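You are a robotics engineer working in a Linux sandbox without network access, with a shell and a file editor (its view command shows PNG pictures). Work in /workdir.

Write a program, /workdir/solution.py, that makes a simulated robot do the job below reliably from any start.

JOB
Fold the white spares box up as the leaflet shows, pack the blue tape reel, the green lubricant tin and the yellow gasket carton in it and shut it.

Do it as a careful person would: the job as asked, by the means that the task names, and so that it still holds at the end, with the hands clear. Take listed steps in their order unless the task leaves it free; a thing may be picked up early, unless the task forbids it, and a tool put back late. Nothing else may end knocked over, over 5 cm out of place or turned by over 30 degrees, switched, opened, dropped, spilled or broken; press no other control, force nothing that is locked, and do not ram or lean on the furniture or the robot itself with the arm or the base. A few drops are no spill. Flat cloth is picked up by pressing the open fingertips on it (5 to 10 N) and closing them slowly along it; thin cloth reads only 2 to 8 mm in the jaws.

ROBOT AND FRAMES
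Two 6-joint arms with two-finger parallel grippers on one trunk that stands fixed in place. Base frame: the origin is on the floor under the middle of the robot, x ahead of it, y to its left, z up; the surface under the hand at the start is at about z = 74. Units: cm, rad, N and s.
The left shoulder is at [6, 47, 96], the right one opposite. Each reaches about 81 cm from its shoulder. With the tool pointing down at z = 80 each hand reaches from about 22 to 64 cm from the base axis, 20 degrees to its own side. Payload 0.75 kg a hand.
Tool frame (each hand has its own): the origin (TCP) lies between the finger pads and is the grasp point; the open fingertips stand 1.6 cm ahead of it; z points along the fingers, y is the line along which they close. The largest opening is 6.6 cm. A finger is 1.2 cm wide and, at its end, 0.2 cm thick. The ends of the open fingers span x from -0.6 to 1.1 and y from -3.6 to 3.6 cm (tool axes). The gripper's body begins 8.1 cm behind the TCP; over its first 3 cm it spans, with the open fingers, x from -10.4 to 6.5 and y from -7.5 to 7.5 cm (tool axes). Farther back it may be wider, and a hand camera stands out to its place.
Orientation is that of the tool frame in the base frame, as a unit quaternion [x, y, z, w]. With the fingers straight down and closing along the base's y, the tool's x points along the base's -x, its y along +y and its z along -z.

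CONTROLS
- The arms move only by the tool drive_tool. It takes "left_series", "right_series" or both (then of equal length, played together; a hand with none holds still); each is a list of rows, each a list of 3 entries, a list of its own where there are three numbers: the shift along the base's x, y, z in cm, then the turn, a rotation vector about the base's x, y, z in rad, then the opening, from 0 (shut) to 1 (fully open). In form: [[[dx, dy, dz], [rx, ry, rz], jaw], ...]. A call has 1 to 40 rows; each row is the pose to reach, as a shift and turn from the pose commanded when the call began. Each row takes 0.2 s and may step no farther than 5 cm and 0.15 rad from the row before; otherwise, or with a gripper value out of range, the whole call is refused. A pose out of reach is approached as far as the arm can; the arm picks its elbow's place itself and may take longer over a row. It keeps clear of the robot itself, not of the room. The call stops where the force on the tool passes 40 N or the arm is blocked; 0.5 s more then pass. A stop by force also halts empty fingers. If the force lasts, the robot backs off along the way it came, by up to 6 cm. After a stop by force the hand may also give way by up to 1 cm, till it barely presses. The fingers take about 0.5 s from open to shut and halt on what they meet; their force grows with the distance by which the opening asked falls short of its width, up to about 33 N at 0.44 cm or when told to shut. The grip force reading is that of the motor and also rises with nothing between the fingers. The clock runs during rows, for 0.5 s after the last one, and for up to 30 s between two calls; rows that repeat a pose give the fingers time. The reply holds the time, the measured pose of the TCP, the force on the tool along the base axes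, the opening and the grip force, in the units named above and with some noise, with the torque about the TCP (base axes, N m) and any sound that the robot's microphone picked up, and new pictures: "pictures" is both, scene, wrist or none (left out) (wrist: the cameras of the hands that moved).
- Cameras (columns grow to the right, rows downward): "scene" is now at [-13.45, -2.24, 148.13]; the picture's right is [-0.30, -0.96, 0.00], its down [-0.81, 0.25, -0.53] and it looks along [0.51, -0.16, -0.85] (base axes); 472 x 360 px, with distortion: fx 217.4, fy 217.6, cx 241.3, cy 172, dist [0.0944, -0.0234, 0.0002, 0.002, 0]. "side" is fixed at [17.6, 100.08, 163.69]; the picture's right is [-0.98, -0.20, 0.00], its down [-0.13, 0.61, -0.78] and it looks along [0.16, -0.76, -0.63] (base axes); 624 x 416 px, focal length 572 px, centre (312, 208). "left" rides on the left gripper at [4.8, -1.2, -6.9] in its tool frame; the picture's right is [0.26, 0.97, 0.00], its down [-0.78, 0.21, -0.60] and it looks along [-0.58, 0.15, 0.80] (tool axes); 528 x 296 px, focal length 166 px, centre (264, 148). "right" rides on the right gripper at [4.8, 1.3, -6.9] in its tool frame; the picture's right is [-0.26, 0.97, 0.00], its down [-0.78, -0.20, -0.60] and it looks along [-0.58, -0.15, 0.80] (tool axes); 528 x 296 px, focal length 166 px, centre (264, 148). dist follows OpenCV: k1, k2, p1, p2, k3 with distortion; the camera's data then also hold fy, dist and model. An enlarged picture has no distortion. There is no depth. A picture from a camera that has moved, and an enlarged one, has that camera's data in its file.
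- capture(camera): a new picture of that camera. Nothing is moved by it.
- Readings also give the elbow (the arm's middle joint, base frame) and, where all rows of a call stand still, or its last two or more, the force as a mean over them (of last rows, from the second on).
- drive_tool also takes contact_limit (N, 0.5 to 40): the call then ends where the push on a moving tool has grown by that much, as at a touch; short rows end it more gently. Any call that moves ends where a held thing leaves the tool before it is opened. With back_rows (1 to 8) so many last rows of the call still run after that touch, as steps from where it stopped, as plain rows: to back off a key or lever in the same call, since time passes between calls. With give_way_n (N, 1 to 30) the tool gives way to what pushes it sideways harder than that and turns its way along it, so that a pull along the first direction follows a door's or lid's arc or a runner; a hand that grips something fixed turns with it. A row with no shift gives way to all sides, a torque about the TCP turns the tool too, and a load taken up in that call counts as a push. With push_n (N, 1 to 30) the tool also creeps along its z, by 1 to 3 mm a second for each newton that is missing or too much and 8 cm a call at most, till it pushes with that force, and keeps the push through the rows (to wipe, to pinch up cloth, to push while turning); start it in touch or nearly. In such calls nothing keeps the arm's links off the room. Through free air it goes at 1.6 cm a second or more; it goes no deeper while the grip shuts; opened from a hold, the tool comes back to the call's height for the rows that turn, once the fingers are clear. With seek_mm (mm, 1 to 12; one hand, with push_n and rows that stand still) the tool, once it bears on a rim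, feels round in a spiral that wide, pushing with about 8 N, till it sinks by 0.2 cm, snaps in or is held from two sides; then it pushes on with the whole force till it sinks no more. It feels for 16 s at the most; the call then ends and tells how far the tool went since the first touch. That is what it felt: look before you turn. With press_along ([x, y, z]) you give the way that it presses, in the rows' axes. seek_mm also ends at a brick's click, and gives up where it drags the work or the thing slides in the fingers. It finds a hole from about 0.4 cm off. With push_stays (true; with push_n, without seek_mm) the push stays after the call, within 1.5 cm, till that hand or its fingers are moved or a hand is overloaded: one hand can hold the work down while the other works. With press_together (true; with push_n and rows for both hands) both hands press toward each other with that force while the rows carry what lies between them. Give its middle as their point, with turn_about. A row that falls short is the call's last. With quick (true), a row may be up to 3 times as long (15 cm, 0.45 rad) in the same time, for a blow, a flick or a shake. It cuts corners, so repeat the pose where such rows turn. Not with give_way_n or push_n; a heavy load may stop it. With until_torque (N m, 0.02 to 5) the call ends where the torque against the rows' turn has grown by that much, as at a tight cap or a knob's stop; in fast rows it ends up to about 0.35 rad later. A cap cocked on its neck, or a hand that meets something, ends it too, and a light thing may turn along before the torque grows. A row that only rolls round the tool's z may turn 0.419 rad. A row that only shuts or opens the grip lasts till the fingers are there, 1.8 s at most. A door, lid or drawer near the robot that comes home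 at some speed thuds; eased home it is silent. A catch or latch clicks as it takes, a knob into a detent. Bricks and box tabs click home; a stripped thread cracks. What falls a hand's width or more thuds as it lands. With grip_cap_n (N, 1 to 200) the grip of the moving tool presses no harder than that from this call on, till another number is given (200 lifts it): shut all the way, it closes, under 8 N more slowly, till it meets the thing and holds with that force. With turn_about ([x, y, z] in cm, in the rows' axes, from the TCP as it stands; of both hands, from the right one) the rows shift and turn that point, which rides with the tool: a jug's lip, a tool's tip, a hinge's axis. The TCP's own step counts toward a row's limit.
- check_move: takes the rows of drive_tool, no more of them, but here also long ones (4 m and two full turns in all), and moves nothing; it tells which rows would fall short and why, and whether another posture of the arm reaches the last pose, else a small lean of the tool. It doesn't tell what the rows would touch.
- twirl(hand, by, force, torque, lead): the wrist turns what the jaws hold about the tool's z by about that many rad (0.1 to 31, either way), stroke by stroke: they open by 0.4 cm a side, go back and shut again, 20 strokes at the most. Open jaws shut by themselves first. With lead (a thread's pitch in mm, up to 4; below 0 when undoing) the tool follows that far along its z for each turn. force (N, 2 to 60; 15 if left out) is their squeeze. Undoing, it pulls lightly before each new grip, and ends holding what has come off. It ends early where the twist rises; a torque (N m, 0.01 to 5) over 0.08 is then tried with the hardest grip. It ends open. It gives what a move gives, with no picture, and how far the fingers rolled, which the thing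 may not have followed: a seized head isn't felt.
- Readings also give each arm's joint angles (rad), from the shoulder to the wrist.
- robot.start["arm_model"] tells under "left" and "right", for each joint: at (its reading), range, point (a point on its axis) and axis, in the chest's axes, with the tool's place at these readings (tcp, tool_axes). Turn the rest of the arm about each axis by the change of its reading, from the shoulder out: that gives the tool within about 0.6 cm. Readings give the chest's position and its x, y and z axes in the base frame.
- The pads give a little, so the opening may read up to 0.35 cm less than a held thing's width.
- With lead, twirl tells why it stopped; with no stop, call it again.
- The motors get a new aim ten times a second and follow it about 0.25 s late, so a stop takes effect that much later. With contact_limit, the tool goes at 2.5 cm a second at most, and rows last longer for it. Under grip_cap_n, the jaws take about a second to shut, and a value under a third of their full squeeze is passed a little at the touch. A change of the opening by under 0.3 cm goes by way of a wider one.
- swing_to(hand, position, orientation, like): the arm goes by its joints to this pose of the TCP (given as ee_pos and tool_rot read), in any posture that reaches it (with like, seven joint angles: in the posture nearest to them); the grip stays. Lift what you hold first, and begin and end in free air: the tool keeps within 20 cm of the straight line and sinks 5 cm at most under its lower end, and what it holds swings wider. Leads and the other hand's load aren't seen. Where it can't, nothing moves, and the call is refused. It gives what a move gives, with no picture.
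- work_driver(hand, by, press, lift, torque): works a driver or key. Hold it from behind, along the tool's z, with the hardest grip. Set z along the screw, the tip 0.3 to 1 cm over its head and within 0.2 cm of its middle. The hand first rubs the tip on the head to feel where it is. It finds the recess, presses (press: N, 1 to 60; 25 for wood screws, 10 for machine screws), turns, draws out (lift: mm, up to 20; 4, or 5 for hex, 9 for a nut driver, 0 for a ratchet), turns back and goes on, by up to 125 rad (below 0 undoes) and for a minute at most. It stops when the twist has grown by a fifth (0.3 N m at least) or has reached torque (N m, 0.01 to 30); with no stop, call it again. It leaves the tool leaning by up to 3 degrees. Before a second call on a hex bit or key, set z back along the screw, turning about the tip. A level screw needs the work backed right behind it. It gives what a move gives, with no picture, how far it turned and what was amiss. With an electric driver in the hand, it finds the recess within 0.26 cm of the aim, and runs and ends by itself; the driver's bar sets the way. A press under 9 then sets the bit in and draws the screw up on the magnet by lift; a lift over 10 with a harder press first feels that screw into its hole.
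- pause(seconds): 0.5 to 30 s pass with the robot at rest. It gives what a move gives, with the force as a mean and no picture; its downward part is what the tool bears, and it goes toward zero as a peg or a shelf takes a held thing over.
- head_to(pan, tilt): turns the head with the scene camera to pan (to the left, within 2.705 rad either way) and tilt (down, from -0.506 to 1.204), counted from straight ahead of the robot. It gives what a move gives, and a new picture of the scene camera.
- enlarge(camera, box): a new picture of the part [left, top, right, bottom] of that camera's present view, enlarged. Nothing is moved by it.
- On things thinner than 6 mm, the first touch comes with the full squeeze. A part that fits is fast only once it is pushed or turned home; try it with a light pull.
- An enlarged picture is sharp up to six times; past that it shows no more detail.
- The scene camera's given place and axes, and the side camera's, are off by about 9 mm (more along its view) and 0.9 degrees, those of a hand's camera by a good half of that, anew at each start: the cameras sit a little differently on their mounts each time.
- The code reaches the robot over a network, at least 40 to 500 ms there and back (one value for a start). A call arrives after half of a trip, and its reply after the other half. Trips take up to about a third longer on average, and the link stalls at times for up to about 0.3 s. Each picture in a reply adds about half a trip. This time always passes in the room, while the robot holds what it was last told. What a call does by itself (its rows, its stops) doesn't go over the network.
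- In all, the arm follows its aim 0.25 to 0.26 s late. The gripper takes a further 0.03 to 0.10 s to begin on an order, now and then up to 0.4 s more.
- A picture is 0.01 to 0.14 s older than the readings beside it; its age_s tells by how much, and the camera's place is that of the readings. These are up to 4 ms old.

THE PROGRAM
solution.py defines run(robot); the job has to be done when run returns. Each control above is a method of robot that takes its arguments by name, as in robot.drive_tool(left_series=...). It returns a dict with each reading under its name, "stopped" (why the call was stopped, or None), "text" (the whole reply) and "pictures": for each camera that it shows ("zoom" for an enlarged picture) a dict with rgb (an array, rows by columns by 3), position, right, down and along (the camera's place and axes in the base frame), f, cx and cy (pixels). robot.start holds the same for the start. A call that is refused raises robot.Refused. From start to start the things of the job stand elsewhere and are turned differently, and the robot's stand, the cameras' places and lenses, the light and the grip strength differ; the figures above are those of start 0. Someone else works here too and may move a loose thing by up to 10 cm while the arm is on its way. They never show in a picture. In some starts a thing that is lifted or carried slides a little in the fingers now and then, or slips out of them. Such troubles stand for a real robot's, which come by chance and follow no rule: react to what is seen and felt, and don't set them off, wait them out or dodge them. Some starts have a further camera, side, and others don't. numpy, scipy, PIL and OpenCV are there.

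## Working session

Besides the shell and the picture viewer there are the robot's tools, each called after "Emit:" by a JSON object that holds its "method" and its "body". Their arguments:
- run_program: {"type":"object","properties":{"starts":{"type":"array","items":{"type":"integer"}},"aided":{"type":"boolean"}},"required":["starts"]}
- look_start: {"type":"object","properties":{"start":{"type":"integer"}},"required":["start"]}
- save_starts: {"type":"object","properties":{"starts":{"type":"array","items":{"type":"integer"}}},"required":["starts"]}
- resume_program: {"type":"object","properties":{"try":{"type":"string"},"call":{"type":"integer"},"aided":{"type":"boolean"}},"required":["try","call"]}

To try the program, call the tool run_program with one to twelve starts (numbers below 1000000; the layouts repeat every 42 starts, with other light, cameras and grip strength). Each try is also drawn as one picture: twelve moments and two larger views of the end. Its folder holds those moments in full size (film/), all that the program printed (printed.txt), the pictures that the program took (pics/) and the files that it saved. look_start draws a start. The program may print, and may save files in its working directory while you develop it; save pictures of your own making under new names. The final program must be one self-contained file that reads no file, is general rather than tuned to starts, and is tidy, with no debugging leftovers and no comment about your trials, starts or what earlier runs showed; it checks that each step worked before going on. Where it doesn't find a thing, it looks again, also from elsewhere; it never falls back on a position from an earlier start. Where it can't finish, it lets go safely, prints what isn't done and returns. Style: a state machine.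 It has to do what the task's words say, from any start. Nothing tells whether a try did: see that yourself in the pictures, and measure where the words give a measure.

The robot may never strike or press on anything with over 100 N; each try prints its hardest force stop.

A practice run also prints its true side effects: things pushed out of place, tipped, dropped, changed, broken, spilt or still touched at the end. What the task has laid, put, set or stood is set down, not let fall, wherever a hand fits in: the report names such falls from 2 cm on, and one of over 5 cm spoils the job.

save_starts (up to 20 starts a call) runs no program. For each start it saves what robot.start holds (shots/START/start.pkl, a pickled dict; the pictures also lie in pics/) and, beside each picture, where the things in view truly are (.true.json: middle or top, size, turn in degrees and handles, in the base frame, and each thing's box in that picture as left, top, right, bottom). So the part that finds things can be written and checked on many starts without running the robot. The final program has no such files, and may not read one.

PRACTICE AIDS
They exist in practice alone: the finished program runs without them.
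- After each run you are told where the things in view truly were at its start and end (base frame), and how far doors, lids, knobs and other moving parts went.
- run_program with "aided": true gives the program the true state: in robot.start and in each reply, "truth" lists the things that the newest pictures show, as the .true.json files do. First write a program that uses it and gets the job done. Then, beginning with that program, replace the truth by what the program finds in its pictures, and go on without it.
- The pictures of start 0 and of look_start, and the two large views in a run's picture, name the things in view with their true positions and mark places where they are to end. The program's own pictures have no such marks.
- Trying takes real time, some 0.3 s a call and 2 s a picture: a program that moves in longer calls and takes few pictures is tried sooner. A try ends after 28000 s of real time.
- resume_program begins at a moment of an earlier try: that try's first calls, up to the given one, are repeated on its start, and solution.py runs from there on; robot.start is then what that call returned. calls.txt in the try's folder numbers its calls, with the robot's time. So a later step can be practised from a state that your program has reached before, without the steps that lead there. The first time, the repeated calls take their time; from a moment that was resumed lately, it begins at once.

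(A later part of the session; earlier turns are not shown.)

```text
truly, at the start (base frame, cm): white spares box middle [38.2, 9.3, 74.1], turned -92.0 degrees; blue tape reel middle [36.6, -9.1, 74.8], turned -125.0 degrees; white spares box inside top [38.4, 9.3, 74.3], turned -92.0 degrees; green lubricant tin middle [58.5, -14.3, 74.9], turned -18.0 degrees; yellow gasket carton middle [50.5, -12.4, 74.9], turned 121.0 degrees; white spares box left side middle [38.7, 20.6, 74.1], turned to 0.0 degrees (shut 90.0, open 0.0); white spares box left front ear middle [30.4, 20.9, 74.1], turned to -0.0 degrees (shut 90.0, open 0.0); black diffuser middle [41.1, -29.2, 75.2], turned -90.0 degrees; white spares box left back ear middle [46.7, 20.2, 74.1], turned to 0.0 degrees (shut 90.0, open 0.0); white spares box right side middle [37.8, -2.0, 74.1], turned to 0.0 degrees (shut 90.0, open 0.0); black diffuser middle [32.3, -29.2, 75.2], turned -90.0 degrees; white spares box front wall middle [30.2, 9.6, 74.1], turned to -0.0 degrees (shut 90.0, open 0.0); white spares box right back ear middle [45.8, -2.3, 74.1], turned to 0.0 degrees (shut 90.0, open 0.0); white spares box wall top middle [27.7, 9.7, 74.1], turned to -0.0 degrees (shut 90.0, open 0.0); black diffuser middle [49.9, -29.2, 75.2], turned -90.0 degrees; white spares box back wall middle [46.3, 9.0, 74.1], turned to -0.0 degrees (shut 90.0, open 0.0)
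truly, at the end (base frame, cm): white spares box middle [35.2, 2.5, 74.1], turned -6.0 degrees; blue tape reel middle [30.2, 2.7, 75.1], turned -135.0 degrees; white spares box inside top [35.2, 2.7, 74.3], turned -6.0 degrees; green lubricant tin middle [35.0, 6.0, 75.1], turned -40.0 degrees; yellow gasket carton middle [39.7, 1.3, 75.2], turned 174.0 degrees; black diffuser middle [32.3, -29.2, 75.2], turned -90.0 degrees; clamp bridge middle [30.3, 40.0, 74.7], turned 0.0 degrees; clamp bridge middle [35.8, 40.0, 74.7], turned 0.0 degrees; cream impeller middle [32.3, -38.0, 75.0], turned -90.0 degrees; black diffuser middle [41.1, -29.2, 75.2], turned -90.0 degrees; black thumb knob middle [42.8, 36.8, 74.9], turned -90.0 degrees; black thumb knob middle [42.8, 43.2, 74.9], turned -90.0 degrees; cream impeller middle [41.1, -38.0, 75.0], turned -73.0 degrees; blue valve cap middle [50.0, 36.8, 75.7], turned -90.0 degrees; blue valve cap middle [50.0, 43.2, 75.7], turned -90.0 degrees; black diffuser middle [49.9, -29.2, 75.2], turned -90.0 degrees
truly, parts that move: white spares box left side turns from 90 (shut) to 0 (open) degrees: 0 at the start, -0.1 to 158.7 on the way, 90.3 at the end; white spares box left front ear turns from 90 (shut) to 0 (open) degrees: -0 at the start, -72.1 to 158 on the way, 89.6 at the end; white spares box left back ear turns from 90 (shut) to 0 (open) degrees: 0 at the start, -72 to 156.8 on the way, 89.4 at the end; white spares box right side turns from 90 (shut) to 0 (open) degrees: 0 at the start, -0.1 to 159.6 on the way, 91.5 at the end; white spares box front wall turns from 90 (shut) to 0 (open) degrees: -0 at the start, -0.2 to 90.6 on the way, 89.3 at the end; white spares box right back ear turns from 90 (shut) to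 0 (open) degrees: 0 at the start, -75.1 to 155.2 on the way, 89.4 at the end; white spares box wall top turns from 90 (shut) to 0 (open) degrees: -0 at the start, -0.1 to 98.2 on the way, 83.9 at the end; white spares box back wall turns from 90 (shut) to 0 (open) degrees: -0 at the start, -0.6 to 90.6 on the way, 87.1 at the end
done real 1927 survey1 clear4 sides10 ears8 crease4 front2 back3 wings9 tuck3 pack6 close3

start 44: the program ran to its end; ended at 2051 s after 1051 calls; force stops 0; side effects: none; picture: runs/096_start44/film.png
truly, at the start (base frame, cm): white spares box middle [27.7, 19.2, 74.1], turned -116.0 degrees; blue tape reel middle [26.0, -0.3, 74.8], turned -98.0 degrees; white spares box inside top [27.8, 19.1, 74.3], turned -116.0 degrees; green lubricant tin middle [54.5, -3.4, 74.9], turned -78.0 degrees; yellow gasket carton middle [38.0, -4.3, 74.9], turned -177.0 degrees; black diffuser middle [31.1, -19.2, 75.2], turned -90.0 degrees; black diffuser middle [39.9, -19.2, 75.2], turned -90.0 degrees; white spares box right lid wing middle [37.5, 3.0, 74.1], turned to 0.0 degrees (shut 90.0, open 0.0); black diffuser middle [22.3, -19.2, 75.2], turned -90.0 degrees; white spares box right back ear middle [30.0, 5.5, 74.1], turned to 0.0 degrees (shut 90.0, open 0.0); black diffuser middle [48.7, -19.2, 75.2], turned -90.0 degrees; white spares box left side middle [32.6, 29.3, 74.1], turned to 0.0 degrees (shut 90.0, open 0.0); white spares box left back ear middle [39.8, 25.8, 74.1], turned to 0.0 degrees (shut 90.0, open 0.0); white spares box back wall middle [34.9, 15.6, 74.1], turned to -0.0 degrees (shut 90.0, open 0.0); cream impeller middle [31.1, -28.0, 75.0], turned -73.0 degrees; cream impeller middle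 [39.9, -28.0, 75.0], turned -56.0 degrees
truly, at the end (base frame, cm): white spares box middle [35.1, 3.9, 74.1], turned -8.0 degrees; blue tape reel middle [30.3, 4.3, 75.1], turned 6.0 degrees; white spares box inside top [35.1, 4.0, 74.3], turned -8.0 degrees; green lubricant tin middle [34.3, 7.4, 75.1], turned 26.0 degrees; yellow gasket carton middle [39.0, 2.5, 75.2], turned 171.0 degrees; blue valve cap middle [40.0, 46.8, 75.7], turned -90.0 degrees; black thumb knob middle [32.8, 46.8, 74.9], turned -90.0 degrees; cream impeller middle [31.1, -28.0, 75.0], turned -73.0 degrees; cream impeller middle [39.9, -28.0, 75.0], turned -56.0 degrees; clamp bridge middle [25.8, 50.0, 74.7], turned 0.0 degrees; cream impeller middle [22.3, -28.0, 75.0], turned -90.0 degrees; blue valve cap middle [46.8, 46.8, 75.7], turned -90.0 degrees; blue valve cap middle [40.0, 53.2, 75.7], turned -90.0 degrees; black thumb knob middle [32.8, 53.2, 74.9], turned -90.0 degrees; black diffuser middle [31.1, -19.2, 75.2], turned -90.0 degrees; black diffuser middle [39.9, -19.2, 75.2], turned -90.0 degrees
truly, parts that move: white spares box right lid wing turns from 90 (shut) to 0 (open) degrees: 0 at the start, 0 to 165.8 on the way, 94.6 at the end; white spares box right back ear turns from 90 (shut) to 0 (open) degrees: 0 at the start, -75.7 to 152.3 on the way, 89.4 at the end; white spares box left side turns from 90 (shut) to 0 (open) degrees: 0 at the start, 0 to 159.1 on the way, 90.6 at the end; white spares box left back ear turns from 90 (shut) to 0 (open) degrees: 0 at the start, -73.4 to 154.7 on the way, 89.4 at the end; white spares box back wall turns from 90 (shut) to 0 (open) degrees: -0 at the start, -0.2 to 90.6 on the way, 87.1 at the end; white spares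 box left front ear turns from 90 (shut) to 0 (open) degrees: -0 at the start, -73.4 to 155.7 on the way, 89.6 at the end; white spares box front wall turns from 90 (shut) to 0 (open) degrees: -0 at the start, -0.3 to 90.6 on the way, 89.3 at the end; white spares box left lid wing turns from 90 (shut) to 0 (open) degrees: 0 at the start, -0.1 to 160.5 on the way, 91.8 at the end
done real 1512 survey1 clear5 sides7 ears7 crease8 front4 back3 wings5 tuck3 pack4 close3

start 45: the program ran to its end; ended at 1726 s after 899 calls; force stops 0; side effects: none; picture: runs/096_start45/film.png
truly, at the start (base frame, cm): white spares box middle [32.8, 17.7, 74.1], turned -125.0 degrees; blue tape reel middle [57.0, -3.0, 74.8], turned -54.0 degrees; white spares box inside top [32.9, 17.6, 74.3], turned -125.0 degrees; green lubricant tin middle [48.5, -11.7, 74.9], turned 4.0 degrees; yellow gasket carton middle [31.1, -4.1, 74.9], turned -154.0 degrees; white spares box back wall middle [39.4, 13.1, 74.1], turned to -0.0 degrees (shut 90.0, open 0.0); white spares box left side middle [39.2, 27.0, 74.1], turned to 0.0 degrees (shut 90.0, open 0.0); white spares box left back ear middle [45.8, 22.4, 74.1], turned to 0.0 degrees (shut 90.0, open 0.0); white spares box front wall middle [26.1, 22.3, 74.1], turned to -0.0 degrees (shut 90.0, open 0.0); white spares box lid middle [45.6, 8.7, 74.1], turned to -0.0 degrees (shut 90.0, open 0.0); white spares box left front ear middle [32.4, 31.7, 74.1], turned to -0.0 degrees (shut 90.0, open 0.0); white spares box right lid wing middle [39.9, 0.2, 74.1], turned to 0.0 degrees (shut 90.0, open 0.0); black diffuser middle [36.1, -24.2, 75.2], turned -90.0 degrees; white spares box wall top middle [24.1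, 23.8, 74.1], turned to -0.0 degrees (shut 90.0, open 0.0); white spares box left lid wing middle [51.7, 17.0, 74.1], turned to 0.0 degrees (shut 90.0, open 0.0); white spares box right side middle [26.3, 8.4, 74.1], turned to 0.0 degrees (shut 90.0, open 0.0)
truly, at the end (base frame, cm): white spares box middle [34.2, 0.9, 74.1], turned -6.0 degrees; blue tape reel middle [29.5, 1.7, 75.1], turned 13.0 degrees; white spares box inside top [34.2, 1.1, 74.3], turned -6.0 degrees; green lubricant tin middle [33.8, 3.7, 75.1], turned 93.0 degrees; yellow gasket carton middle [38.8, -0.4, 75.2], turned 174.0 degrees; black thumb knob middle [37.8, 41.8, 74.9], turned -90.0 degrees; clamp bridge middle [30.8, 45.0, 74.7], turned 0.0 degrees; cream impeller middle [36.1, -33.0, 75.0], turned -73.0 degrees; cream impeller middle [27.3, -33.0, 75.0], turned -90.0 degrees; clamp bridge middle [25.3, 45.0, 74.7], turned 0.0 degrees; black diffuser middle [36.1, -24.2, 75.2], turned -90.0 degrees; black diffuser middle [27.3, -24.2, 75.2], turned -90.0 degrees; black thumb knob middle [37.8, 48.2, 74.9], turned -90.0 degrees; blue valve cap middle [45.0, 41.8, 75.7], turned -90.0 degrees; cream impeller middle [44.9, -33.0, 75.0], turned -56.0 degrees; blue valve cap middle [45.0, 48.2, 75.7], turned -90.0 degrees
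truly, parts that move: white spares box back wall turns from 90 (shut) to 0 (open) degrees: -0 at the start, -0.3 to 90.6 on the way, 87.2 at the end; white spares box left side turns from 90 (shut) to 0 (open) degrees: 0 at the start, 0 to 158.4 on the way, 89.9 at the end; white spares box left back ear turns from 90 (shut) to 0 (open) degrees: 0 at the start, -71.2 to 153.4 on the way, 89.3 at the end; white spares box front wall turns from 90 (shut) to 0 (open) degrees: -0 at the start, -0.2 to 90.7 on the way, 89.3 at the end; white spares box lid turns from 90 (shut) to 0 (open) degrees: -0 at the start, -0.2 to 94.5 on the way, 94.5 at the end; white spares box left front ear turns from 90 (shut) to 0 (open) degrees: -0 at the start, -71.2 to 158.1 on the way, 89.5 at the end; white spares box right lid wing turns from 90 (shut) to 0 (open) degrees: 0 at the start, 0 to 157.2 on the way, 90.2 at the end; white spares box wall top turns from 90 (shut) to 0 (open) degrees: -0 at the start, -0 to 97.3 on the way, 82.8 at the end
done real 1248 survey1 clear4 sides9 ears6 crease5 front2 back3 wings5 tuck3 pack4 close2

start 46: the program ran to its end; ended at 1766 s after 922 calls; force stops 0; side effects: none; picture: runs/096_start46/film.png
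truly, at the start (base frame, cm): white spares box middle [29.5, 11.8, 74.1], turned -97.0 degrees; blue tape reel middle [31.5, -9.0, 74.8], turned -10.0 degrees; white spares box inside top [29.7, 11.8, 74.3], turned -97.0 degrees; green lubricant tin middle [57.7, -8.7, 74.9], turned -110.0 degrees; yellow gasket carton middle [41.9, -13.3, 74.9], turned 103.0 degrees; white spares box right back ear middle [36.0, -0.4, 74.1], turned to 0.0 degrees (shut 90.0, open 0.0); white spares box right lid wing middle [44.0, -0.4, 74.1], turned to 0.0 degrees (shut 90.0, open 0.0); black diffuser middle [36.1, -29.2, 75.2], turned -90.0 degrees; black diffuser middle [44.9, -29.2, 75.2], turned -90.0 degrees; white spares box right side middle [28.1, 0.6, 74.1], turned to 0.0 degrees (shut 90.0, open 0.0); white spares box left back ear middle [38.9, 22.0, 74.1], turned to 0.0 degrees (shut 90.0, open 0.0); black diffuser middle [27.3, -29.2, 75.2], turned -90.0 degrees; white spares box left side middle [30.9, 23.0, 74.1], turned to 0.0 degrees (shut 90.0, open 0.0); white spares box back wall middle [37.5, 10.8, 74.1], turned to -0.0 degrees (shut 90.0, open 0.0); black diffuser middle [53.7, -29.2, 75.2], turned -90.0 degrees; white spares box left lid wing middle [46.6, 20.0, 74.1], turned to 0.0 degrees (shut 90.0, open 0.0)
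truly, at the end (base frame, cm): white spares box middle [34.4, 1.2, 74.1], turned -9.0 degrees; blue tape reel middle [29.7, 1.9, 75.1], turned -83.0 degrees; white spares box inside top [34.4, 1.4, 74.3], turned -9.0 degrees; green lubricant tin middle [33.8, 4.4, 75.1], turned -115.0 degrees; yellow gasket carton middle [38.2, -0.2, 75.2], turned 172.0 degrees; black diffuser middle [27.3, -29.2, 75.2], turned -90.0 degrees; black diffuser middle [36.1, -29.2, 75.2], turned -90.0 degrees; clamp bridge middle [30.8, 40.0, 74.7], turned 0.0 degrees; cream impeller middle [27.3, -38.0, 75.0], turned -90.0 degrees; cream impeller middle [36.1, -38.0, 75.0], turned -73.0 degrees; black thumb knob middle [37.8, 36.8, 74.9], turned -90.0 degrees; clamp bridge middle [25.3, 40.0, 74.7], turned 0.0 degrees; black thumb knob middle [37.8, 43.2, 74.9], turned -90.0 degrees; blue valve cap middle [45.0, 36.8, 75.7], turned -90.0 degrees; black diffuser middle [44.9, -29.2, 75.2], turned -90.0 degrees; blue valve cap middle [45.0, 43.2, 75.7], turned -90.0 degrees
truly, parts that move: white spares box right back ear turns from 90 (shut) to 0 (open) degrees: 0 at the start, -73.9 to 152.9 on the way, 89.3 at the end; white spares box right lid wing turns from 90 (shut) to 0 (open) degrees: 0 at the start, 0 to 164.5 on the way, 95 at the end; white spares box right side turns from 90 (shut) to 0 (open) degrees: 0 at the start, -0.1 to 159.2 on the way, 90.1 at the end; white spares box left back ear turns from 90 (shut) to 0 (open) degrees: 0 at the start, -74 to 153.2 on the way, 89.3 at the end; white spares box left side turns from 90 (shut) to 0 (open) degrees: 0 at the start, 0 to 159.3 on the way, 90 at the end; white spares box back wall turns from 90 (shut) to 0 (open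) degrees: -0 at the start, -0.2 to 90.6 on the way, 87.1 at the end; white spares box left lid wing turns from 90 (shut) to 0 (open) degrees: 0 at the start, 0 to 159.4 on the way, 91.9 at the end; white spares box left front ear turns from 90 (shut) to 0 (open) degrees: -0 at the start, -74 to 156.6 on the way, 89.5 at the end
done real 1333 survey1 clear4 sides7 ears6 crease5 front3 back3 wings6 tuck3 pack4 close2

start 51: the program ran to its end; ended at 1869 s after 1043 calls; force stops 1, the hardest at 40 N; side effects: none; picture: runs/096_start51/film.png
truly, at the start (base frame, cm): white spares box middle [26.7, 20.2, 74.1], turned -79.0 degrees; blue tape reel middle [31.4, -0.1, 74.8], turned 138.0 degrees; white spares box inside top [26.9, 20.3, 74.3], turned -79.0 degrees; green lubricant tin middle [50.3, 8.0, 74.9], turned -45.0 degrees; yellow gasket carton middle [42.4, 0.0, 74.9], turned 90.0 degrees; white spares box right side middle [28.9, 9.1, 74.1], turned to 0.0 degrees (shut 90.0, open 0.0); white spares box right front ear middle [20.8, 7.6, 74.1], turned to -0.0 degrees (shut 90.0, open 0.0); white spares box right back ear middle [36.8, 10.7, 74.1], turned to 0.0 degrees (shut 90.0, open 0.0); black diffuser middle [31.1, -19.2, 75.2], turned -90.0 degrees; black diffuser middle [22.3, -19.2, 75.2], turned -90.0 degrees; white spares box back wall middle [34.6, 21.8, 74.1], turned to -0.0 degrees (shut 90.0, open 0.0); white spares box left back ear middle [32.4, 32.9, 74.1], turned to 0.0 degrees (shut 90.0, open 0.0); white spares box right lid wing middle [44.3, 13.2, 74.1], turned to 0.0 degrees (shut 90.0, open 0.0); black diffuser middle [39.9, -19.2, 75.2], turned -90.0 degrees; white spares box left lid wing middle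 [40.3, 33.4, 74.1], turned to 0.0 degrees (shut 90.0, open 0.0); white spares box lid middle [42.0, 23.3, 74.1], turned to -0.0 degrees (shut 90.0, open 0.0)
truly, at the end (base frame, cm): white spares box middle [33.9, 1.9, 74.1], turned -7.0 degrees; blue tape reel middle [28.9, 1.9, 75.1], turned 52.0 degrees; white spares box inside top [34.0, 2.1, 74.3], turned -7.0 degrees; green lubricant tin middle [33.2, 4.5, 75.1], turned -43.0 degrees; yellow gasket carton middle [38.1, 0.5, 75.2], turned -8.0 degrees; black thumb knob middle [32.8, 46.8, 74.9], turned -90.0 degrees; blue valve cap middle [40.0, 46.8, 75.7], turned -90.0 degrees; cream impeller middle [31.1, -28.0, 75.0], turned -73.0 degrees; clamp bridge middle [25.8, 50.0, 74.7], turned 0.0 degrees; cream impeller middle [39.9, -28.0, 75.0], turned -56.0 degrees; cream impeller middle [22.3, -28.0, 75.0], turned -90.0 degrees; black thumb knob middle [32.8, 53.2, 74.9], turned -90.0 degrees; black diffuser middle [31.1, -19.2, 75.2], turned -90.0 degrees; blue valve cap middle [40.0, 53.2, 75.7], turned -90.0 degrees; clamp bridge middle [20.3, 50.0, 74.7], turned 0.0 degrees; blue valve cap middle [46.8, 46.8, 75.7], turned -90.0 degrees
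truly, parts that move: white spares box right side turns from 90 (shut) to 0 (open) degrees: 0 at the start, 0 to 157.4 on the way, 90 at the end; white spares box right front ear turns from 90 (shut) to 0 (open) degrees: -0 at the start, -67.7 to 159.7 on the way, 89.5 at the end; white spares box right back ear turns from 90 (shut) to 0 (open) degrees: 0 at the start, -67.7 to 154.9 on the way, 89.3 at the end; white spares box back wall turns from 90 (shut) to 0 (open) degrees: -0 at the start, -0.3 to 90.6 on the way, 87.1 at the end; white spares box left back ear turns from 90 (shut) to 0 (open) degrees: 0 at the start, -72.6 to 154.8 on the way, 89.3 at the end; white spares box right lid wing turns from 90 (shut) to 0 (open) degrees: 0 at the start, 0 to 164.8 on the way, 94.8 at the end; white spares box left lid wing turns from 90 (shut) to 0 (open) degrees: 0 at the start, -0.2 to 161.4 on the way, 92.5 at the end; white spares box lid turns from 90 (shut) to 0 (open) degrees: -0 at the start, -0.3 to 94 on the way, 94 at the end
done real 1498 survey1 clear5 sides7 ears6 crease7 front3 back3 wings6 tuck3 pack4 close2

start 53: the program ran to its end; ended at 1805 s after 968 calls; force stops 0; side effects: none; picture: runs/096_start53/film.png
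truly, at the start (base frame, cm): white spares box middle [31.6, 15.2, 74.1], turned -51.0 degrees; blue tape reel middle [37.3, -7.3, 74.8], turned -149.0 degrees; white spares box inside top [31.7, 15.4, 74.3], turned -51.0 degrees; green lubricant tin middle [54.7, 4.9, 74.9], turned 111.0 degrees; yellow gasket carton middle [50.3, -3.8, 74.9], turned -81.0 degrees; white spares box back wall middle [37.9, 20.3, 74.1], turned to -0.0 degrees (shut 90.0, open 0.0); white spares box lid middle [43.8, 25.1, 74.1], turned to -0.0 degrees (shut 90.0, open 0.0); white spares box left back ear middle [30.8, 29.1, 74.1], turned to 0.0 degrees (shut 90.0, open 0.0); white spares box right back ear middle [44.9, 11.5, 74.1], turned to 0.0 degrees (shut 90.0, open 0.0); white spares box left lid wing middle [37.5, 33.2, 74.1], turned to 0.0 degrees (shut 90.0, open 0.0); white spares box right lid wing middle [50.4, 17.2, 74.1], turned to 0.0 degrees (shut 90.0, open 0.0); white spares box left side middle [24.5, 24.1, 74.1], turned to 0.0 degrees (shut 90.0, open 0.0); white spares box right side middle [38.7, 6.4, 74.1], turned to 0.0 degrees (shut 90.0, open 0.0); white spares box lid flap middle [49.3, 29.5, 74.1], turned to 0.0 degrees (shut 90.0, open 0.0); white spares box front wall middle [25.3, 10.2, 74.1], turned to -0.0 degrees (shut 90.0, open 0.0); white spares box wall top middle [23.4, 8.6, 74.1], turned to -0.0 degrees (shut 90.0, open 0.0)
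truly, at the end (base frame, cm): white spares box middle [35.5, 1.3, 74.1], turned -12.0 degrees; blue tape reel middle [31.1, 2.0, 75.1], turned -150.0 degrees; white spares box inside top [35.6, 1.5, 74.3], turned -12.0 degrees; green lubricant tin middle [35.5, 4.3, 75.1], turned 157.0 degrees; yellow gasket carton middle [39.6, -0.2, 75.2], turned 170.0 degrees; black thumb knob middle [37.8, 41.8, 74.9], turned -90.0 degrees; clamp bridge middle [30.8, 45.0, 74.7], turned 0.0 degrees; cream impeller middle [36.1, -33.0, 75.0], turned -73.0 degrees; cream impeller middle [27.3, -33.0, 75.0], turned -90.0 degrees; blue valve cap middle [45.0, 41.8, 75.7], turned -90.0 degrees; black diffuser middle [36.1, -24.2, 75.2], turned -90.0 degrees; clamp bridge middle [25.3, 45.0, 74.7], turned 0.0 degrees; black thumb knob middle [37.8, 48.2, 74.9], turned -90.0 degrees; black diffuser middle [27.3, -24.2, 75.2], turned -90.0 degrees; blue valve cap middle [45.0, 48.2, 75.7], turned -90.0 degrees; cream impeller middle [44.9, -33.0, 75.0], turned -56.0 degrees
truly, parts that move: white spares box back wall turns from 90 (shut) to 0 (open) degrees: -0 at the start, -0.2 to 90.6 on the way, 87.2 at the end; white spares box lid turns from 90 (shut) to 0 (open) degrees: -0 at the start, -0.4 to 94.5 on the way, 94.5 at the end; white spares box left back ear turns from 90 (shut) to 0 (open) degrees: 0 at the start, -75.5 to 154.6 on the way, 89.4 at the end; white spares box right back ear turns from 90 (shut) to 0 (open) degrees: 0 at the start, -75.7 to 154.3 on the way, 89.4 at the end; white spares box left lid wing turns from 90 (shut) to 0 (open) degrees: 0 at the start, 0 to 162.8 on the way, 93.2 at the end; white spares box right lid wing turns from 90 (shut) to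 0 (open) degrees: 0 at the start, 0 to 158.6 on the way, 90.2 at the end; white spares box left side turns from 90 (shut) to 0 (open) degrees: 0 at the start, 0 to 159.7 on the way, 91.5 at the end; white spares box right side turns from 90 (shut) to 0 (open) degrees: 0 at the start, 0 to 159.8 on the way, 91.5 at the end
done real 1341 survey1 clear4 sides6 ears6 crease4 front2 back3 wings8 tuck3 pack4 close3

start 58: the program ran to its end; ended at 1900 s after 964 calls; force stops 0; side effects: none; picture: runs/096_start58/film.png
truly, at the start (base frame, cm): white spares box middle [30.3, 27.7, 74.1], turned -81.0 degrees; blue tape reel middle [27.8, 4.7, 74.8], turned -117.0 degrees; white spares box inside top [30.4, 27.8, 74.3], turned -81.0 degrees; green lubricant tin middle [56.5, 4.7, 74.9], turned 93.0 degrees; yellow gasket carton middle [39.1, 8.1, 74.9], turned -109.0 degrees; black diffuser middle [36.1, -14.2, 75.2], turned -90.0 degrees; black diffuser middle [27.3, -14.2, 75.2], turned -90.0 degrees; black diffuser middle [44.9, -14.2, 75.2], turned -90.0 degrees; white spares box right side middle [32.0, 16.5, 74.1], turned to 0.0 degrees (shut 90.0, open 0.0); white spares box right back ear middle [39.9, 17.8, 74.1], turned to 0.0 degrees (shut 90.0, open 0.0); white spares box right front ear middle [23.9, 15.3, 74.1], turned to -0.0 degrees (shut 90.0, open 0.0); blue valve cap middle [45.0, 51.8, 75.7], turned -90.0 degrees; black diffuser middle [53.7, -14.2, 75.2], turned -90.0 degrees; white spares box left lid wing middle [44.3, 40.4, 74.1], turned to 0.0 degrees (shut 90.0, open 0.0); cream impeller middle [36.1, -23.0, 75.0], turned -73.0 degrees; black thumb knob middle [37.8, 51.8, 74.9], turned -90.0 degrees
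truly, at the end (base frame, cm): white spares box middle [34.5, 0.3, 74.1], turned -3.0 degrees; blue tape reel middle [29.7, 0.3, 75.1], turned -153.0 degrees; white spares box inside top [34.5, 0.5, 74.3], turned -3.0 degrees; green lubricant tin middle [65.8, 2.7, 74.9], turned 86.0 degrees; yellow gasket carton middle [62.0, -9.1, 74.9], turned -131.0 degrees; white spares box lid flap middle [35.4, 17.8, 85.6], turned to 48.8 degrees (shut 90.0, open 0.0); black thumb knob middle [37.8, 51.8, 74.9], turned -90.0 degrees; cream impeller middle [36.1, -23.0, 75.0], turned -73.0 degrees; cream impeller middle [27.3, -23.0, 75.0], turned -90.0 degrees; clamp bridge middle [30.8, 55.0, 74.7], turned 0.0 degrees; blue valve cap middle [45.0, 51.8, 75.7], turned -90.0 degrees; white spares box left lid wing middle [26.6, 13.3, 81.8], turned to 95.0 degrees (shut 90.0, open 0.0); clamp bridge middle [25.3, 55.0, 74.7], turned 0.0 degrees; white spares box lid middle [35.2, 13.7, 80.4], turned to 0.1 degrees (shut 90.0, open 0.0); cream impeller middle [44.9, -23.0, 75.0], turned -56.0 degrees; black thumb knob middle [37.8, 58.2, 74.9], turned -90.0 degrees
truly, parts that move: white spares box right side turns from 90 (shut) to 0 (open) degrees: 0 at the start, 0 to 159.2 on the way, 91.3 at the end; white spares box right back ear turns from 90 (shut) to 0 (open) degrees: 0 at the start, -73.9 to 155.7 on the way, 89.3 at the end; white spares box right front ear turns from 90 (shut) to 0 (open) degrees: -0 at the start, -73.9 to 160.3 on the way, 89.6 at the end; white spares box left lid wing turns from 90 (shut) to 0 (open) degrees: 0 at the start, -0.2 to 161.9 on the way, 95 at the end; white spares box left side turns from 90 (shut) to 0 (open) degrees: 0 at the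 start, -0.1 to 158.9 on the way, 91 at the end; white spares box left back ear turns from 90 (shut) to 0 (open) degrees: 0 at the start, -72.9 to 153.9 on the way, 88.7 at the end; white spares box left front ear turns from 90 (shut) to 0 (open) degrees: -0 at the start, -73 to 156.5 on the way, 89.6 at the end; white spares box back wall turns from 90 (shut) to 0 (open) degrees: -0 at the start, -0.2 to 89.4 on the way, 40 at the end
pack real 1412 survey1 clear4 sides9 ears7 crease6 front6 back3 wings5 tuck3 pack20

start 8: the program ran to its end; ended at 1881 s after 888 calls; force stops 1, the hardest at 47 N; side effects: none; picture: runs/096_start8/film.png
truly, at the start (base frame, cm): white spares box middle [35.8, 15.3, 74.1], turned -66.0 degrees; blue tape reel middle [23.2, 0.0, 74.8], turned 8.0 degrees; white spares box inside top [35.9, 15.4, 74.3], turned -66.0 degrees; green lubricant tin middle [37.1, -2.3, 74.9], turned -39.0 degrees; yellow gasket carton middle [45.6, -9.4, 74.9], turned 132.0 degrees; black diffuser middle [39.9, -24.2, 75.2], turned -90.0 degrees; black diffuser middle [31.1, -24.2, 75.2], turned -90.0 degrees; black diffuser middle [48.7, -24.2, 75.2], turned -90.0 degrees; cream impeller middle [39.9, -33.0, 75.0], turned -56.0 degrees; black diffuser middle [22.3, -24.2, 75.2], turned -90.0 degrees; cream impeller middle [31.1, -33.0, 75.0], turned -73.0 degrees; white spares box right front ear middle [32.7, 1.6, 74.1], turned to -0.0 degrees (shut 90.0, open 0.0); cream impeller middle [48.7, -33.0, 75.0], turned -39.0 degrees; white spares box right side middle [40.3, 4.9, 74.1], turned to 0.0 degrees (shut 90.0, open 0.0); white spares box front wall middle [28.4, 12.1, 74.1], turned to -0.0 degrees (shut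 90.0, open 0.0); white spares box wall top middle [26.1, 11.1, 74.1], turned to -0.0 degrees (shut 90.0, open 0.0)
truly, at the end (base frame, cm): white spares box middle [35.1, 1.9, 74.1], turned -9.0 degrees; blue tape reel middle [30.8, 2.9, 75.1], turned -71.0 degrees; white spares box inside top [35.2, 2.1, 74.3], turned -9.0 degrees; green lubricant tin middle [35.2, 5.0, 75.1], turned -103.0 degrees; yellow gasket carton middle [39.5, 0.4, 75.2], turned -8.0 degrees; black thumb knob middle [32.8, 41.8, 74.9], turned -90.0 degrees; blue valve cap middle [40.0, 41.8, 75.7], turned -90.0 degrees; cream impeller middle [31.1, -33.0, 75.0], turned -73.0 degrees; black diffuser middle [31.1, -24.2, 75.2], turned -90.0 degrees; clamp bridge middle [25.8, 45.0, 74.7], turned 0.0 degrees; black thumb knob middle [32.8, 48.2, 74.9], turned -90.0 degrees; blue valve cap middle [40.0, 48.2, 75.7], turned -90.0 degrees; cream impeller middle [39.9, -33.0, 75.0], turned -56.0 degrees; black diffuser middle [39.9, -24.2, 75.2], turned -90.0 degrees; cream impeller middle [22.3, -33.0, 75.0], turned -90.0 degrees; blue valve cap middle [46.8, 41.8, 75.7], turned -90.0 degrees
truly, parts that move: white spares box right front ear turns from 90 (shut) to 0 (open) degrees: -0 at the start, -68.7 to 157 on the way, 89.6 at the end; white spares box right side turns from 90 (shut) to 0 (open) degrees: 0 at the start, 0 to 157.7 on the way, 90.3 at the end; white spares box front wall turns from 90 (shut) to 0 (open) degrees: -0 at the start, -0.2 to 90.7 on the way, 89.3 at the end; white spares box wall top turns from 90 (shut) to 0 (open) degrees: -0 at the start, -0 to 98 on the way, 83.5 at the end; white spares box left lid wing turns from 90 (shut) to 0 (open) degrees: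 0 at the start, 0 to 162 on the way, 93.5 at the end; white spares box left back ear turns from 90 (shut) to 0 (open) degrees: 0 at the start, -73.8 to 152.3 on the way, 89.4 at the end; white spares box lid turns from 90 (shut) to 0 (open) degrees: -0 at the start, -0.6 to 93.9 on the way, 93.9 at the end; white spares box left side turns from 90 (shut) to 0 (open) degrees: 0 at the start, 0 to 159.2 on the way, 90.7 at the end
done real 1347 survey1 clear4 sides8 ears7 crease4 front2 back3 wings5 tuck3 pack5 close2

start 5: the program ran to its end; ended at 2183 s after 1042 calls; force stops 0; side effects: none; picture: runs/096_start5/film.png
truly, at the start (base frame, cm): white spares box middle [33.5, 28.4, 74.1], turned -73.0 degrees; blue tape reel middle [50.4, 8.7, 74.8], turned 58.0 degrees; white spares box inside top [33.6, 28.5, 74.3], turned -73.0 degrees; green lubricant tin middle [39.1, 7.2, 74.9], turned 12.0 degrees; yellow gasket carton middle [32.6, -0.7, 74.9], turned -38.0 degrees; white spares box right front ear middle [28.9, 15.1, 74.1], turned to -0.0 degrees (shut 90.0, open 0.0); black diffuser middle [31.1, -14.2, 75.2], turned -90.0 degrees; black diffuser middle [22.3, -14.2, 75.2], turned -90.0 degrees; black diffuser middle [39.9, -14.2, 75.2], turned -90.0 degrees; white spares box right side middle [36.8, 17.6, 74.1], turned to 0.0 degrees (shut 90.0, open 0.0); white spares box back wall middle [41.2, 30.8, 74.1], turned to -0.0 degrees (shut 90.0, open 0.0); white spares box left back ear middle [37.7, 41.6, 74.1], turned to 0.0 degrees (shut 90.0, open 0.0); white spares box left side middle [30.1, 39.2, 74.1], turned to 0.0 degrees (shut 90.0, open 0.0); white spares box left lid wing middle [45.5, 43.0, 74.1], turned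 to 0.0 degrees (shut 90.0, open 0.0); white spares box lid middle [48.4, 33.1, 74.1], turned to -0.0 degrees (shut 90.0, open 0.0); blue valve cap middle [40.0, 51.8, 75.7], turned -90.0 degrees
truly, at the end (base frame, cm): white spares box middle [34.0, 1.4, 74.1], turned -6.0 degrees; blue tape reel middle [28.7, 1.8, 75.1], turned 155.0 degrees; white spares box inside top [34.0, 1.6, 74.3], turned -6.0 degrees; green lubricant tin middle [32.9, 4.5, 75.1], turned 26.0 degrees; yellow gasket carton middle [38.5, 0.0, 75.2], turned -6.0 degrees; cream impeller middle [31.1, -23.0, 75.0], turned -73.0 degrees; black thumb knob middle [32.8, 51.8, 74.9], turned -90.0 degrees; cream impeller middle [39.9, -23.0, 75.0], turned -56.0 degrees; blue valve cap middle [40.0, 51.8, 75.7], turned -90.0 degrees; cream impeller middle [22.3, -23.0, 75.0], turned -90.0 degrees; clamp bridge middle [25.8, 55.0, 74.7], turned 0.0 degrees; black diffuser middle [31.1, -14.2, 75.2], turned -90.0 degrees; blue valve cap middle [46.8, 51.8, 75.7], turned -90.0 degrees; black thumb knob middle [32.8, 58.2, 74.9], turned -90.0 degrees; black diffuser middle [39.9, -14.2, 75.2], turned -90.0 degrees; clamp bridge middle [20.3, 55.0, 74.7], turned 0.0 degrees
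truly, parts that move: white spares box right front ear turns from 90 (shut) to 0 (open) degrees: -0 at the start, -75 to 159.7 on the way, 89.6 at the end; white spares box right side turns from 90 (shut) to 0 (open) degrees: 0 at the start, 0 to 159.6 on the way, 91.3 at the end; white spares box back wall turns from 90 (shut) to 0 (open) degrees: -0 at the start, -0.2 to 90.6 on the way, 87.1 at the end; white spares box left back ear turns from 90 (shut) to 0 (open) degrees: 0 at the start, -73.5 to 153.9 on the way, 89.4 at the end; white spares box left side turns from 90 (shut) to 0 (open) degrees: 0 at the start, 0 to 159.1 on the way, 91.2 at the end; white spares box left lid wing turns from 90 (shut) to 0 (open) degrees: 0 at the start, 0 to 161.2 on the way, 93.2 at the end; white spares box lid turns from 90 (shut) to 0 (open) degrees: -0 at the start, -0.2 to 94.1 on the way, 94.1 at the end; white spares box inner wall turns from 90 (shut) to 0 (open) degrees: 0 at the start, -0.1 to 110.1 on the way, 96.6 at the end
done real 1658 survey1 clear6 sides10 ears8 crease6 front3 back3 wings6 tuck3 pack4 close2
```

```bash
cd /workdir; grep -nE "^== (survey|clear|pack)|thing|move |Could not" runs/096_start58/log.txt | cut -c1-220 | head -70; grep -c FORCED runs/096_*/log.txt; grep -h FORCED runs/096_*/log.txt
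```

```text
1:== survey call 0 t 0 real 0 spot None
4:   thing blue tape reel [28.    5.06 74.07] [0.14, 0.52, 0.46, 0.53] err [0.49 0.13] 0 local [22.27 -5.55  0.  ]
5:   thing green lubricant tin [56.9   5.05 74.07] [0.09] err [0.69 0.11] 0 local [26.79 23.    0.  ]
6:   thing yellow gasket carton [39.22  8.52 74.07] [0.15, 0.25, 0.34, 0.44] err [0.41 0.19] 2 local [20.61  6.07  0.  ]
7:== clear call 22 t 73 real 54 spot [ 30.   27.9 -81.    0. ]
8:   move blue tape reel right 3.0 [28.    5.06 74.07] -> [ 30.5  -32.5   74.07] spin 0.06 [-0.1   0.18 -0.98]
9:   thing blue tape reel [27.69  4.69 74.07] [0.14] err [ 0.18 -0.25] 0 local [22.6  -5.91  0.  ]
14:   thing blue tape reel [ 30.45 -32.64  74.07] [0.51, 0.12] err [ 0.53 -0.17] 0 local [59.9 -9.   0. ]
18:== clear call 45 t 110 real 82 spot [ 30.   27.9 -81.    0. ]
19:   move yellow gasket carton right 14.2 [39.22  8.52 74.07] -> [62.   -8.5  74.07] spin -0.43 [ 0.16  0.54 -0.83]
20:   thing yellow gasket carton [38.9   8.27 74.07] [0.06, 0.41, 0.41] err [ 0.09 -0.06] -1 local [20.8   5.68  0.  ]
25:   thing yellow gasket carton [61.96 -8.69 74.07] [0.05, 0.26, 0.43] err [0.25 0.17] 2 local [41.16 25.81 -0.  ]
29:== clear call 67 t 146 real 112 spot [ 30.   27.9 -81.    0. ]
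30:   move green lubricant tin left 17.0 [56.9   5.05 74.07] -> [47.   -2.5  74.07] spin -0.19 [ 0.31 -0.27 -0.91]
31:   thing green lubricant tin [56.24  4.52 74.07] [0.14] err [ 0.03 -0.41] 0 local [27.21 22.22  0.  ]
33:Could not clear the work place: the green lubricant tin was not gripped
37:== clear call 80 t 170 real 129 spot [ 30.   27.9 -81.    0. ]
390:   STOP 639 stopped in row 2 (right hand): the held thing left the tool; the commanded pose is now the measured one
391:   STOP 640 stopped in row 4 (right hand): the held thing left the tool; the commanded pose is now the measured one
392:   STOP 641 stopped in row 1 (right hand): the held thing left the tool; the commanded pose is now the measured one
404:[-8.   2.3] [-3.4  7.1] [-8.1  2.4] [-4. -3.  2.][-7.9  2.8] [-2.8  7.5] [-7.4  2.7] [ 1. -1. -2.][-7.7  2.9] [-2.8  7.5] [-7.5  2.8] [-1. -0. -4.][-6.4  3.4] [-2.   7.8] [-6.7  3.1] [-3. -4. -2.][-8.1  2.2] [-3.5  7
405:[-3.1  2.9] [-3.1  3.3] [-6.6  2.7] [-5. -4.  5.]   STOP 683 stopped in row 2 (right hand): the held thing left the tool; the commanded pose is now the measured one
497:== pack call 925 t 1848 real 1365 spot [34.5  1.7 -4.8  0. ]
498:   move blue tape reel right 0.6 [ 30.45 -32.64  74.07] -> [29.43  1.24 74.35] spin -0.7 [-0. -0. -1.]
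499:   thing blue tape reel [ 30.25 -32.65  74.07] [0.14, 0.3, 0.36, 0.54] err [ 0.34 -0.18] 0 local [ -1.37 -34.6   -0.  ]
504:   thing blue tape reel [29.34  0.49 74.35] [0.16] err [-0.07 -0.04] 0 local [-5.03 -1.65  0.28]
508:== pack call 946 t 1887 real 1389 spot [34.3  0.5 -3.4  0. ]
509:Could not pack the things: no hand can reach to move the green lubricant tin
513:== pack call 947 t 1887 real 1390 spot [34.3  0.5 -3.4  0. ]
514:Could not pack the things: no hand can reach to move the green lubricant tin
518:== pack call 948 t 1887 real 1391 spot [34.3  0.5 -3.4  0. ]
519:Could not pack the things: no hand can reach to move the green lubricant tin
523:== pack call 949 t 1887 real 1392 spot [34.3  0.5 -3.4  0. ]
524:Could not pack the things: no hand can reach to move the green lubricant tin
528:== pack call 950 t 1887 real 1393 spot [34.3  0.5 -3.4  0. ]
529:Could not pack the things: no hand can reach to move the green lubricant tin
533:== pack call 951 t 1887 real 1395 spot [34.3  0.5 -3.4  0. ]
534:Could not pack the things: no hand can reach to move the green lubricant tin
538:== pack call 952 t 1887 real 1396 spot [34.3  0.5 -3.4  0. ]
539:Could not pack the things: no hand can reach to move the green lubricant tin
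543:== pack call 953 t 1887 real 1397 spot [34.3  0.5 -3.4  0. ]
544:Could not pack the things: no hand can reach to move the green lubricant tin
548:== pack call 954 t 1887 real 1399 spot [34.3  0.5 -3.4  0. ]
549:Could not pack the things: no hand can reach to move the green lubricant tin
553:== pack call 955 t 1887 real 1400 spot [34.3  0.5 -3.4  0. ]
554:Could not pack the things: no hand can reach to move the green lubricant tin
558:== pack call 956 t 1887 real 1401 spot [34.3  0.5 -3.4  0. ]
559:Could not pack the things: no hand can reach to move the green lubricant tin
563:== pack call 957 t 1887 real 1402 spot [34.3  0.5 -3.4  0. ]
564:Could not pack the things: no hand can reach to move the green lubricant tin
568:== pack call 958 t 1887 real 1404 spot [34.3  0.5 -3.4  0. ]
569:Could not pack the things: no hand can reach to move the green lubricant tin
573:== pack call 959 t 1887 real 1405 spot [34.3  0.5 -3.4  0. ]
574:Could not pack the things: no hand can reach to move the green lubricant tin
578:== pack call 960 t 1887 real 1406 spot [34.3  0.5 -3.4  0. ]
579:Could not pack the things: no hand can reach to move the green lubricant tin
583:== pack call 961 t 1887 real 1408 spot [34.3  0.5 -3.4  0. ]
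584:Could not pack the things: no hand can reach to move the green lubricant tin
588:== pack call 962 t 1887 real 1409 spot [34.3  0.5 -3.4  0. ]
589:Could not pack the things: no hand can reach to move the green lubricant tin
593:== pack call 963 t 1887 real 1410 spot [34.3  0.5 -3.4  0. ]
594:Could not pack the things: no hand can reach to move the green lubricant tin
598:== pack call 964 t 1887 real 1411 spot [34.3  0.5 -3.4  0. ]
599:Could not pack the things: no hand can reach to move the green lubricant tin
600:Not done: pack the things; shut the lid
runs/096_start44/log.txt:3
runs/096_start45/log.txt:1
runs/096_start46/log.txt:1
runs/096_start5/log.txt:0
runs/096_start51/log.txt:0
runs/096_start53/log.txt:2
runs/096_start58/log.txt:0
runs/096_start65/log.txt:0
runs/096_start69/log.txt:1
runs/096_start73/log.txt:0
runs/096_start76/log.txt:2
runs/096_start8/log.txt:0
FORCED steep
FORCED jam
Could not shut the lid: FORCED
FORCED steep
FORCED steep
FORCED jam
Could not shut the lid: FORCED
FORCED steep
FORCED jam
Could not shut the lid: FORCED
```

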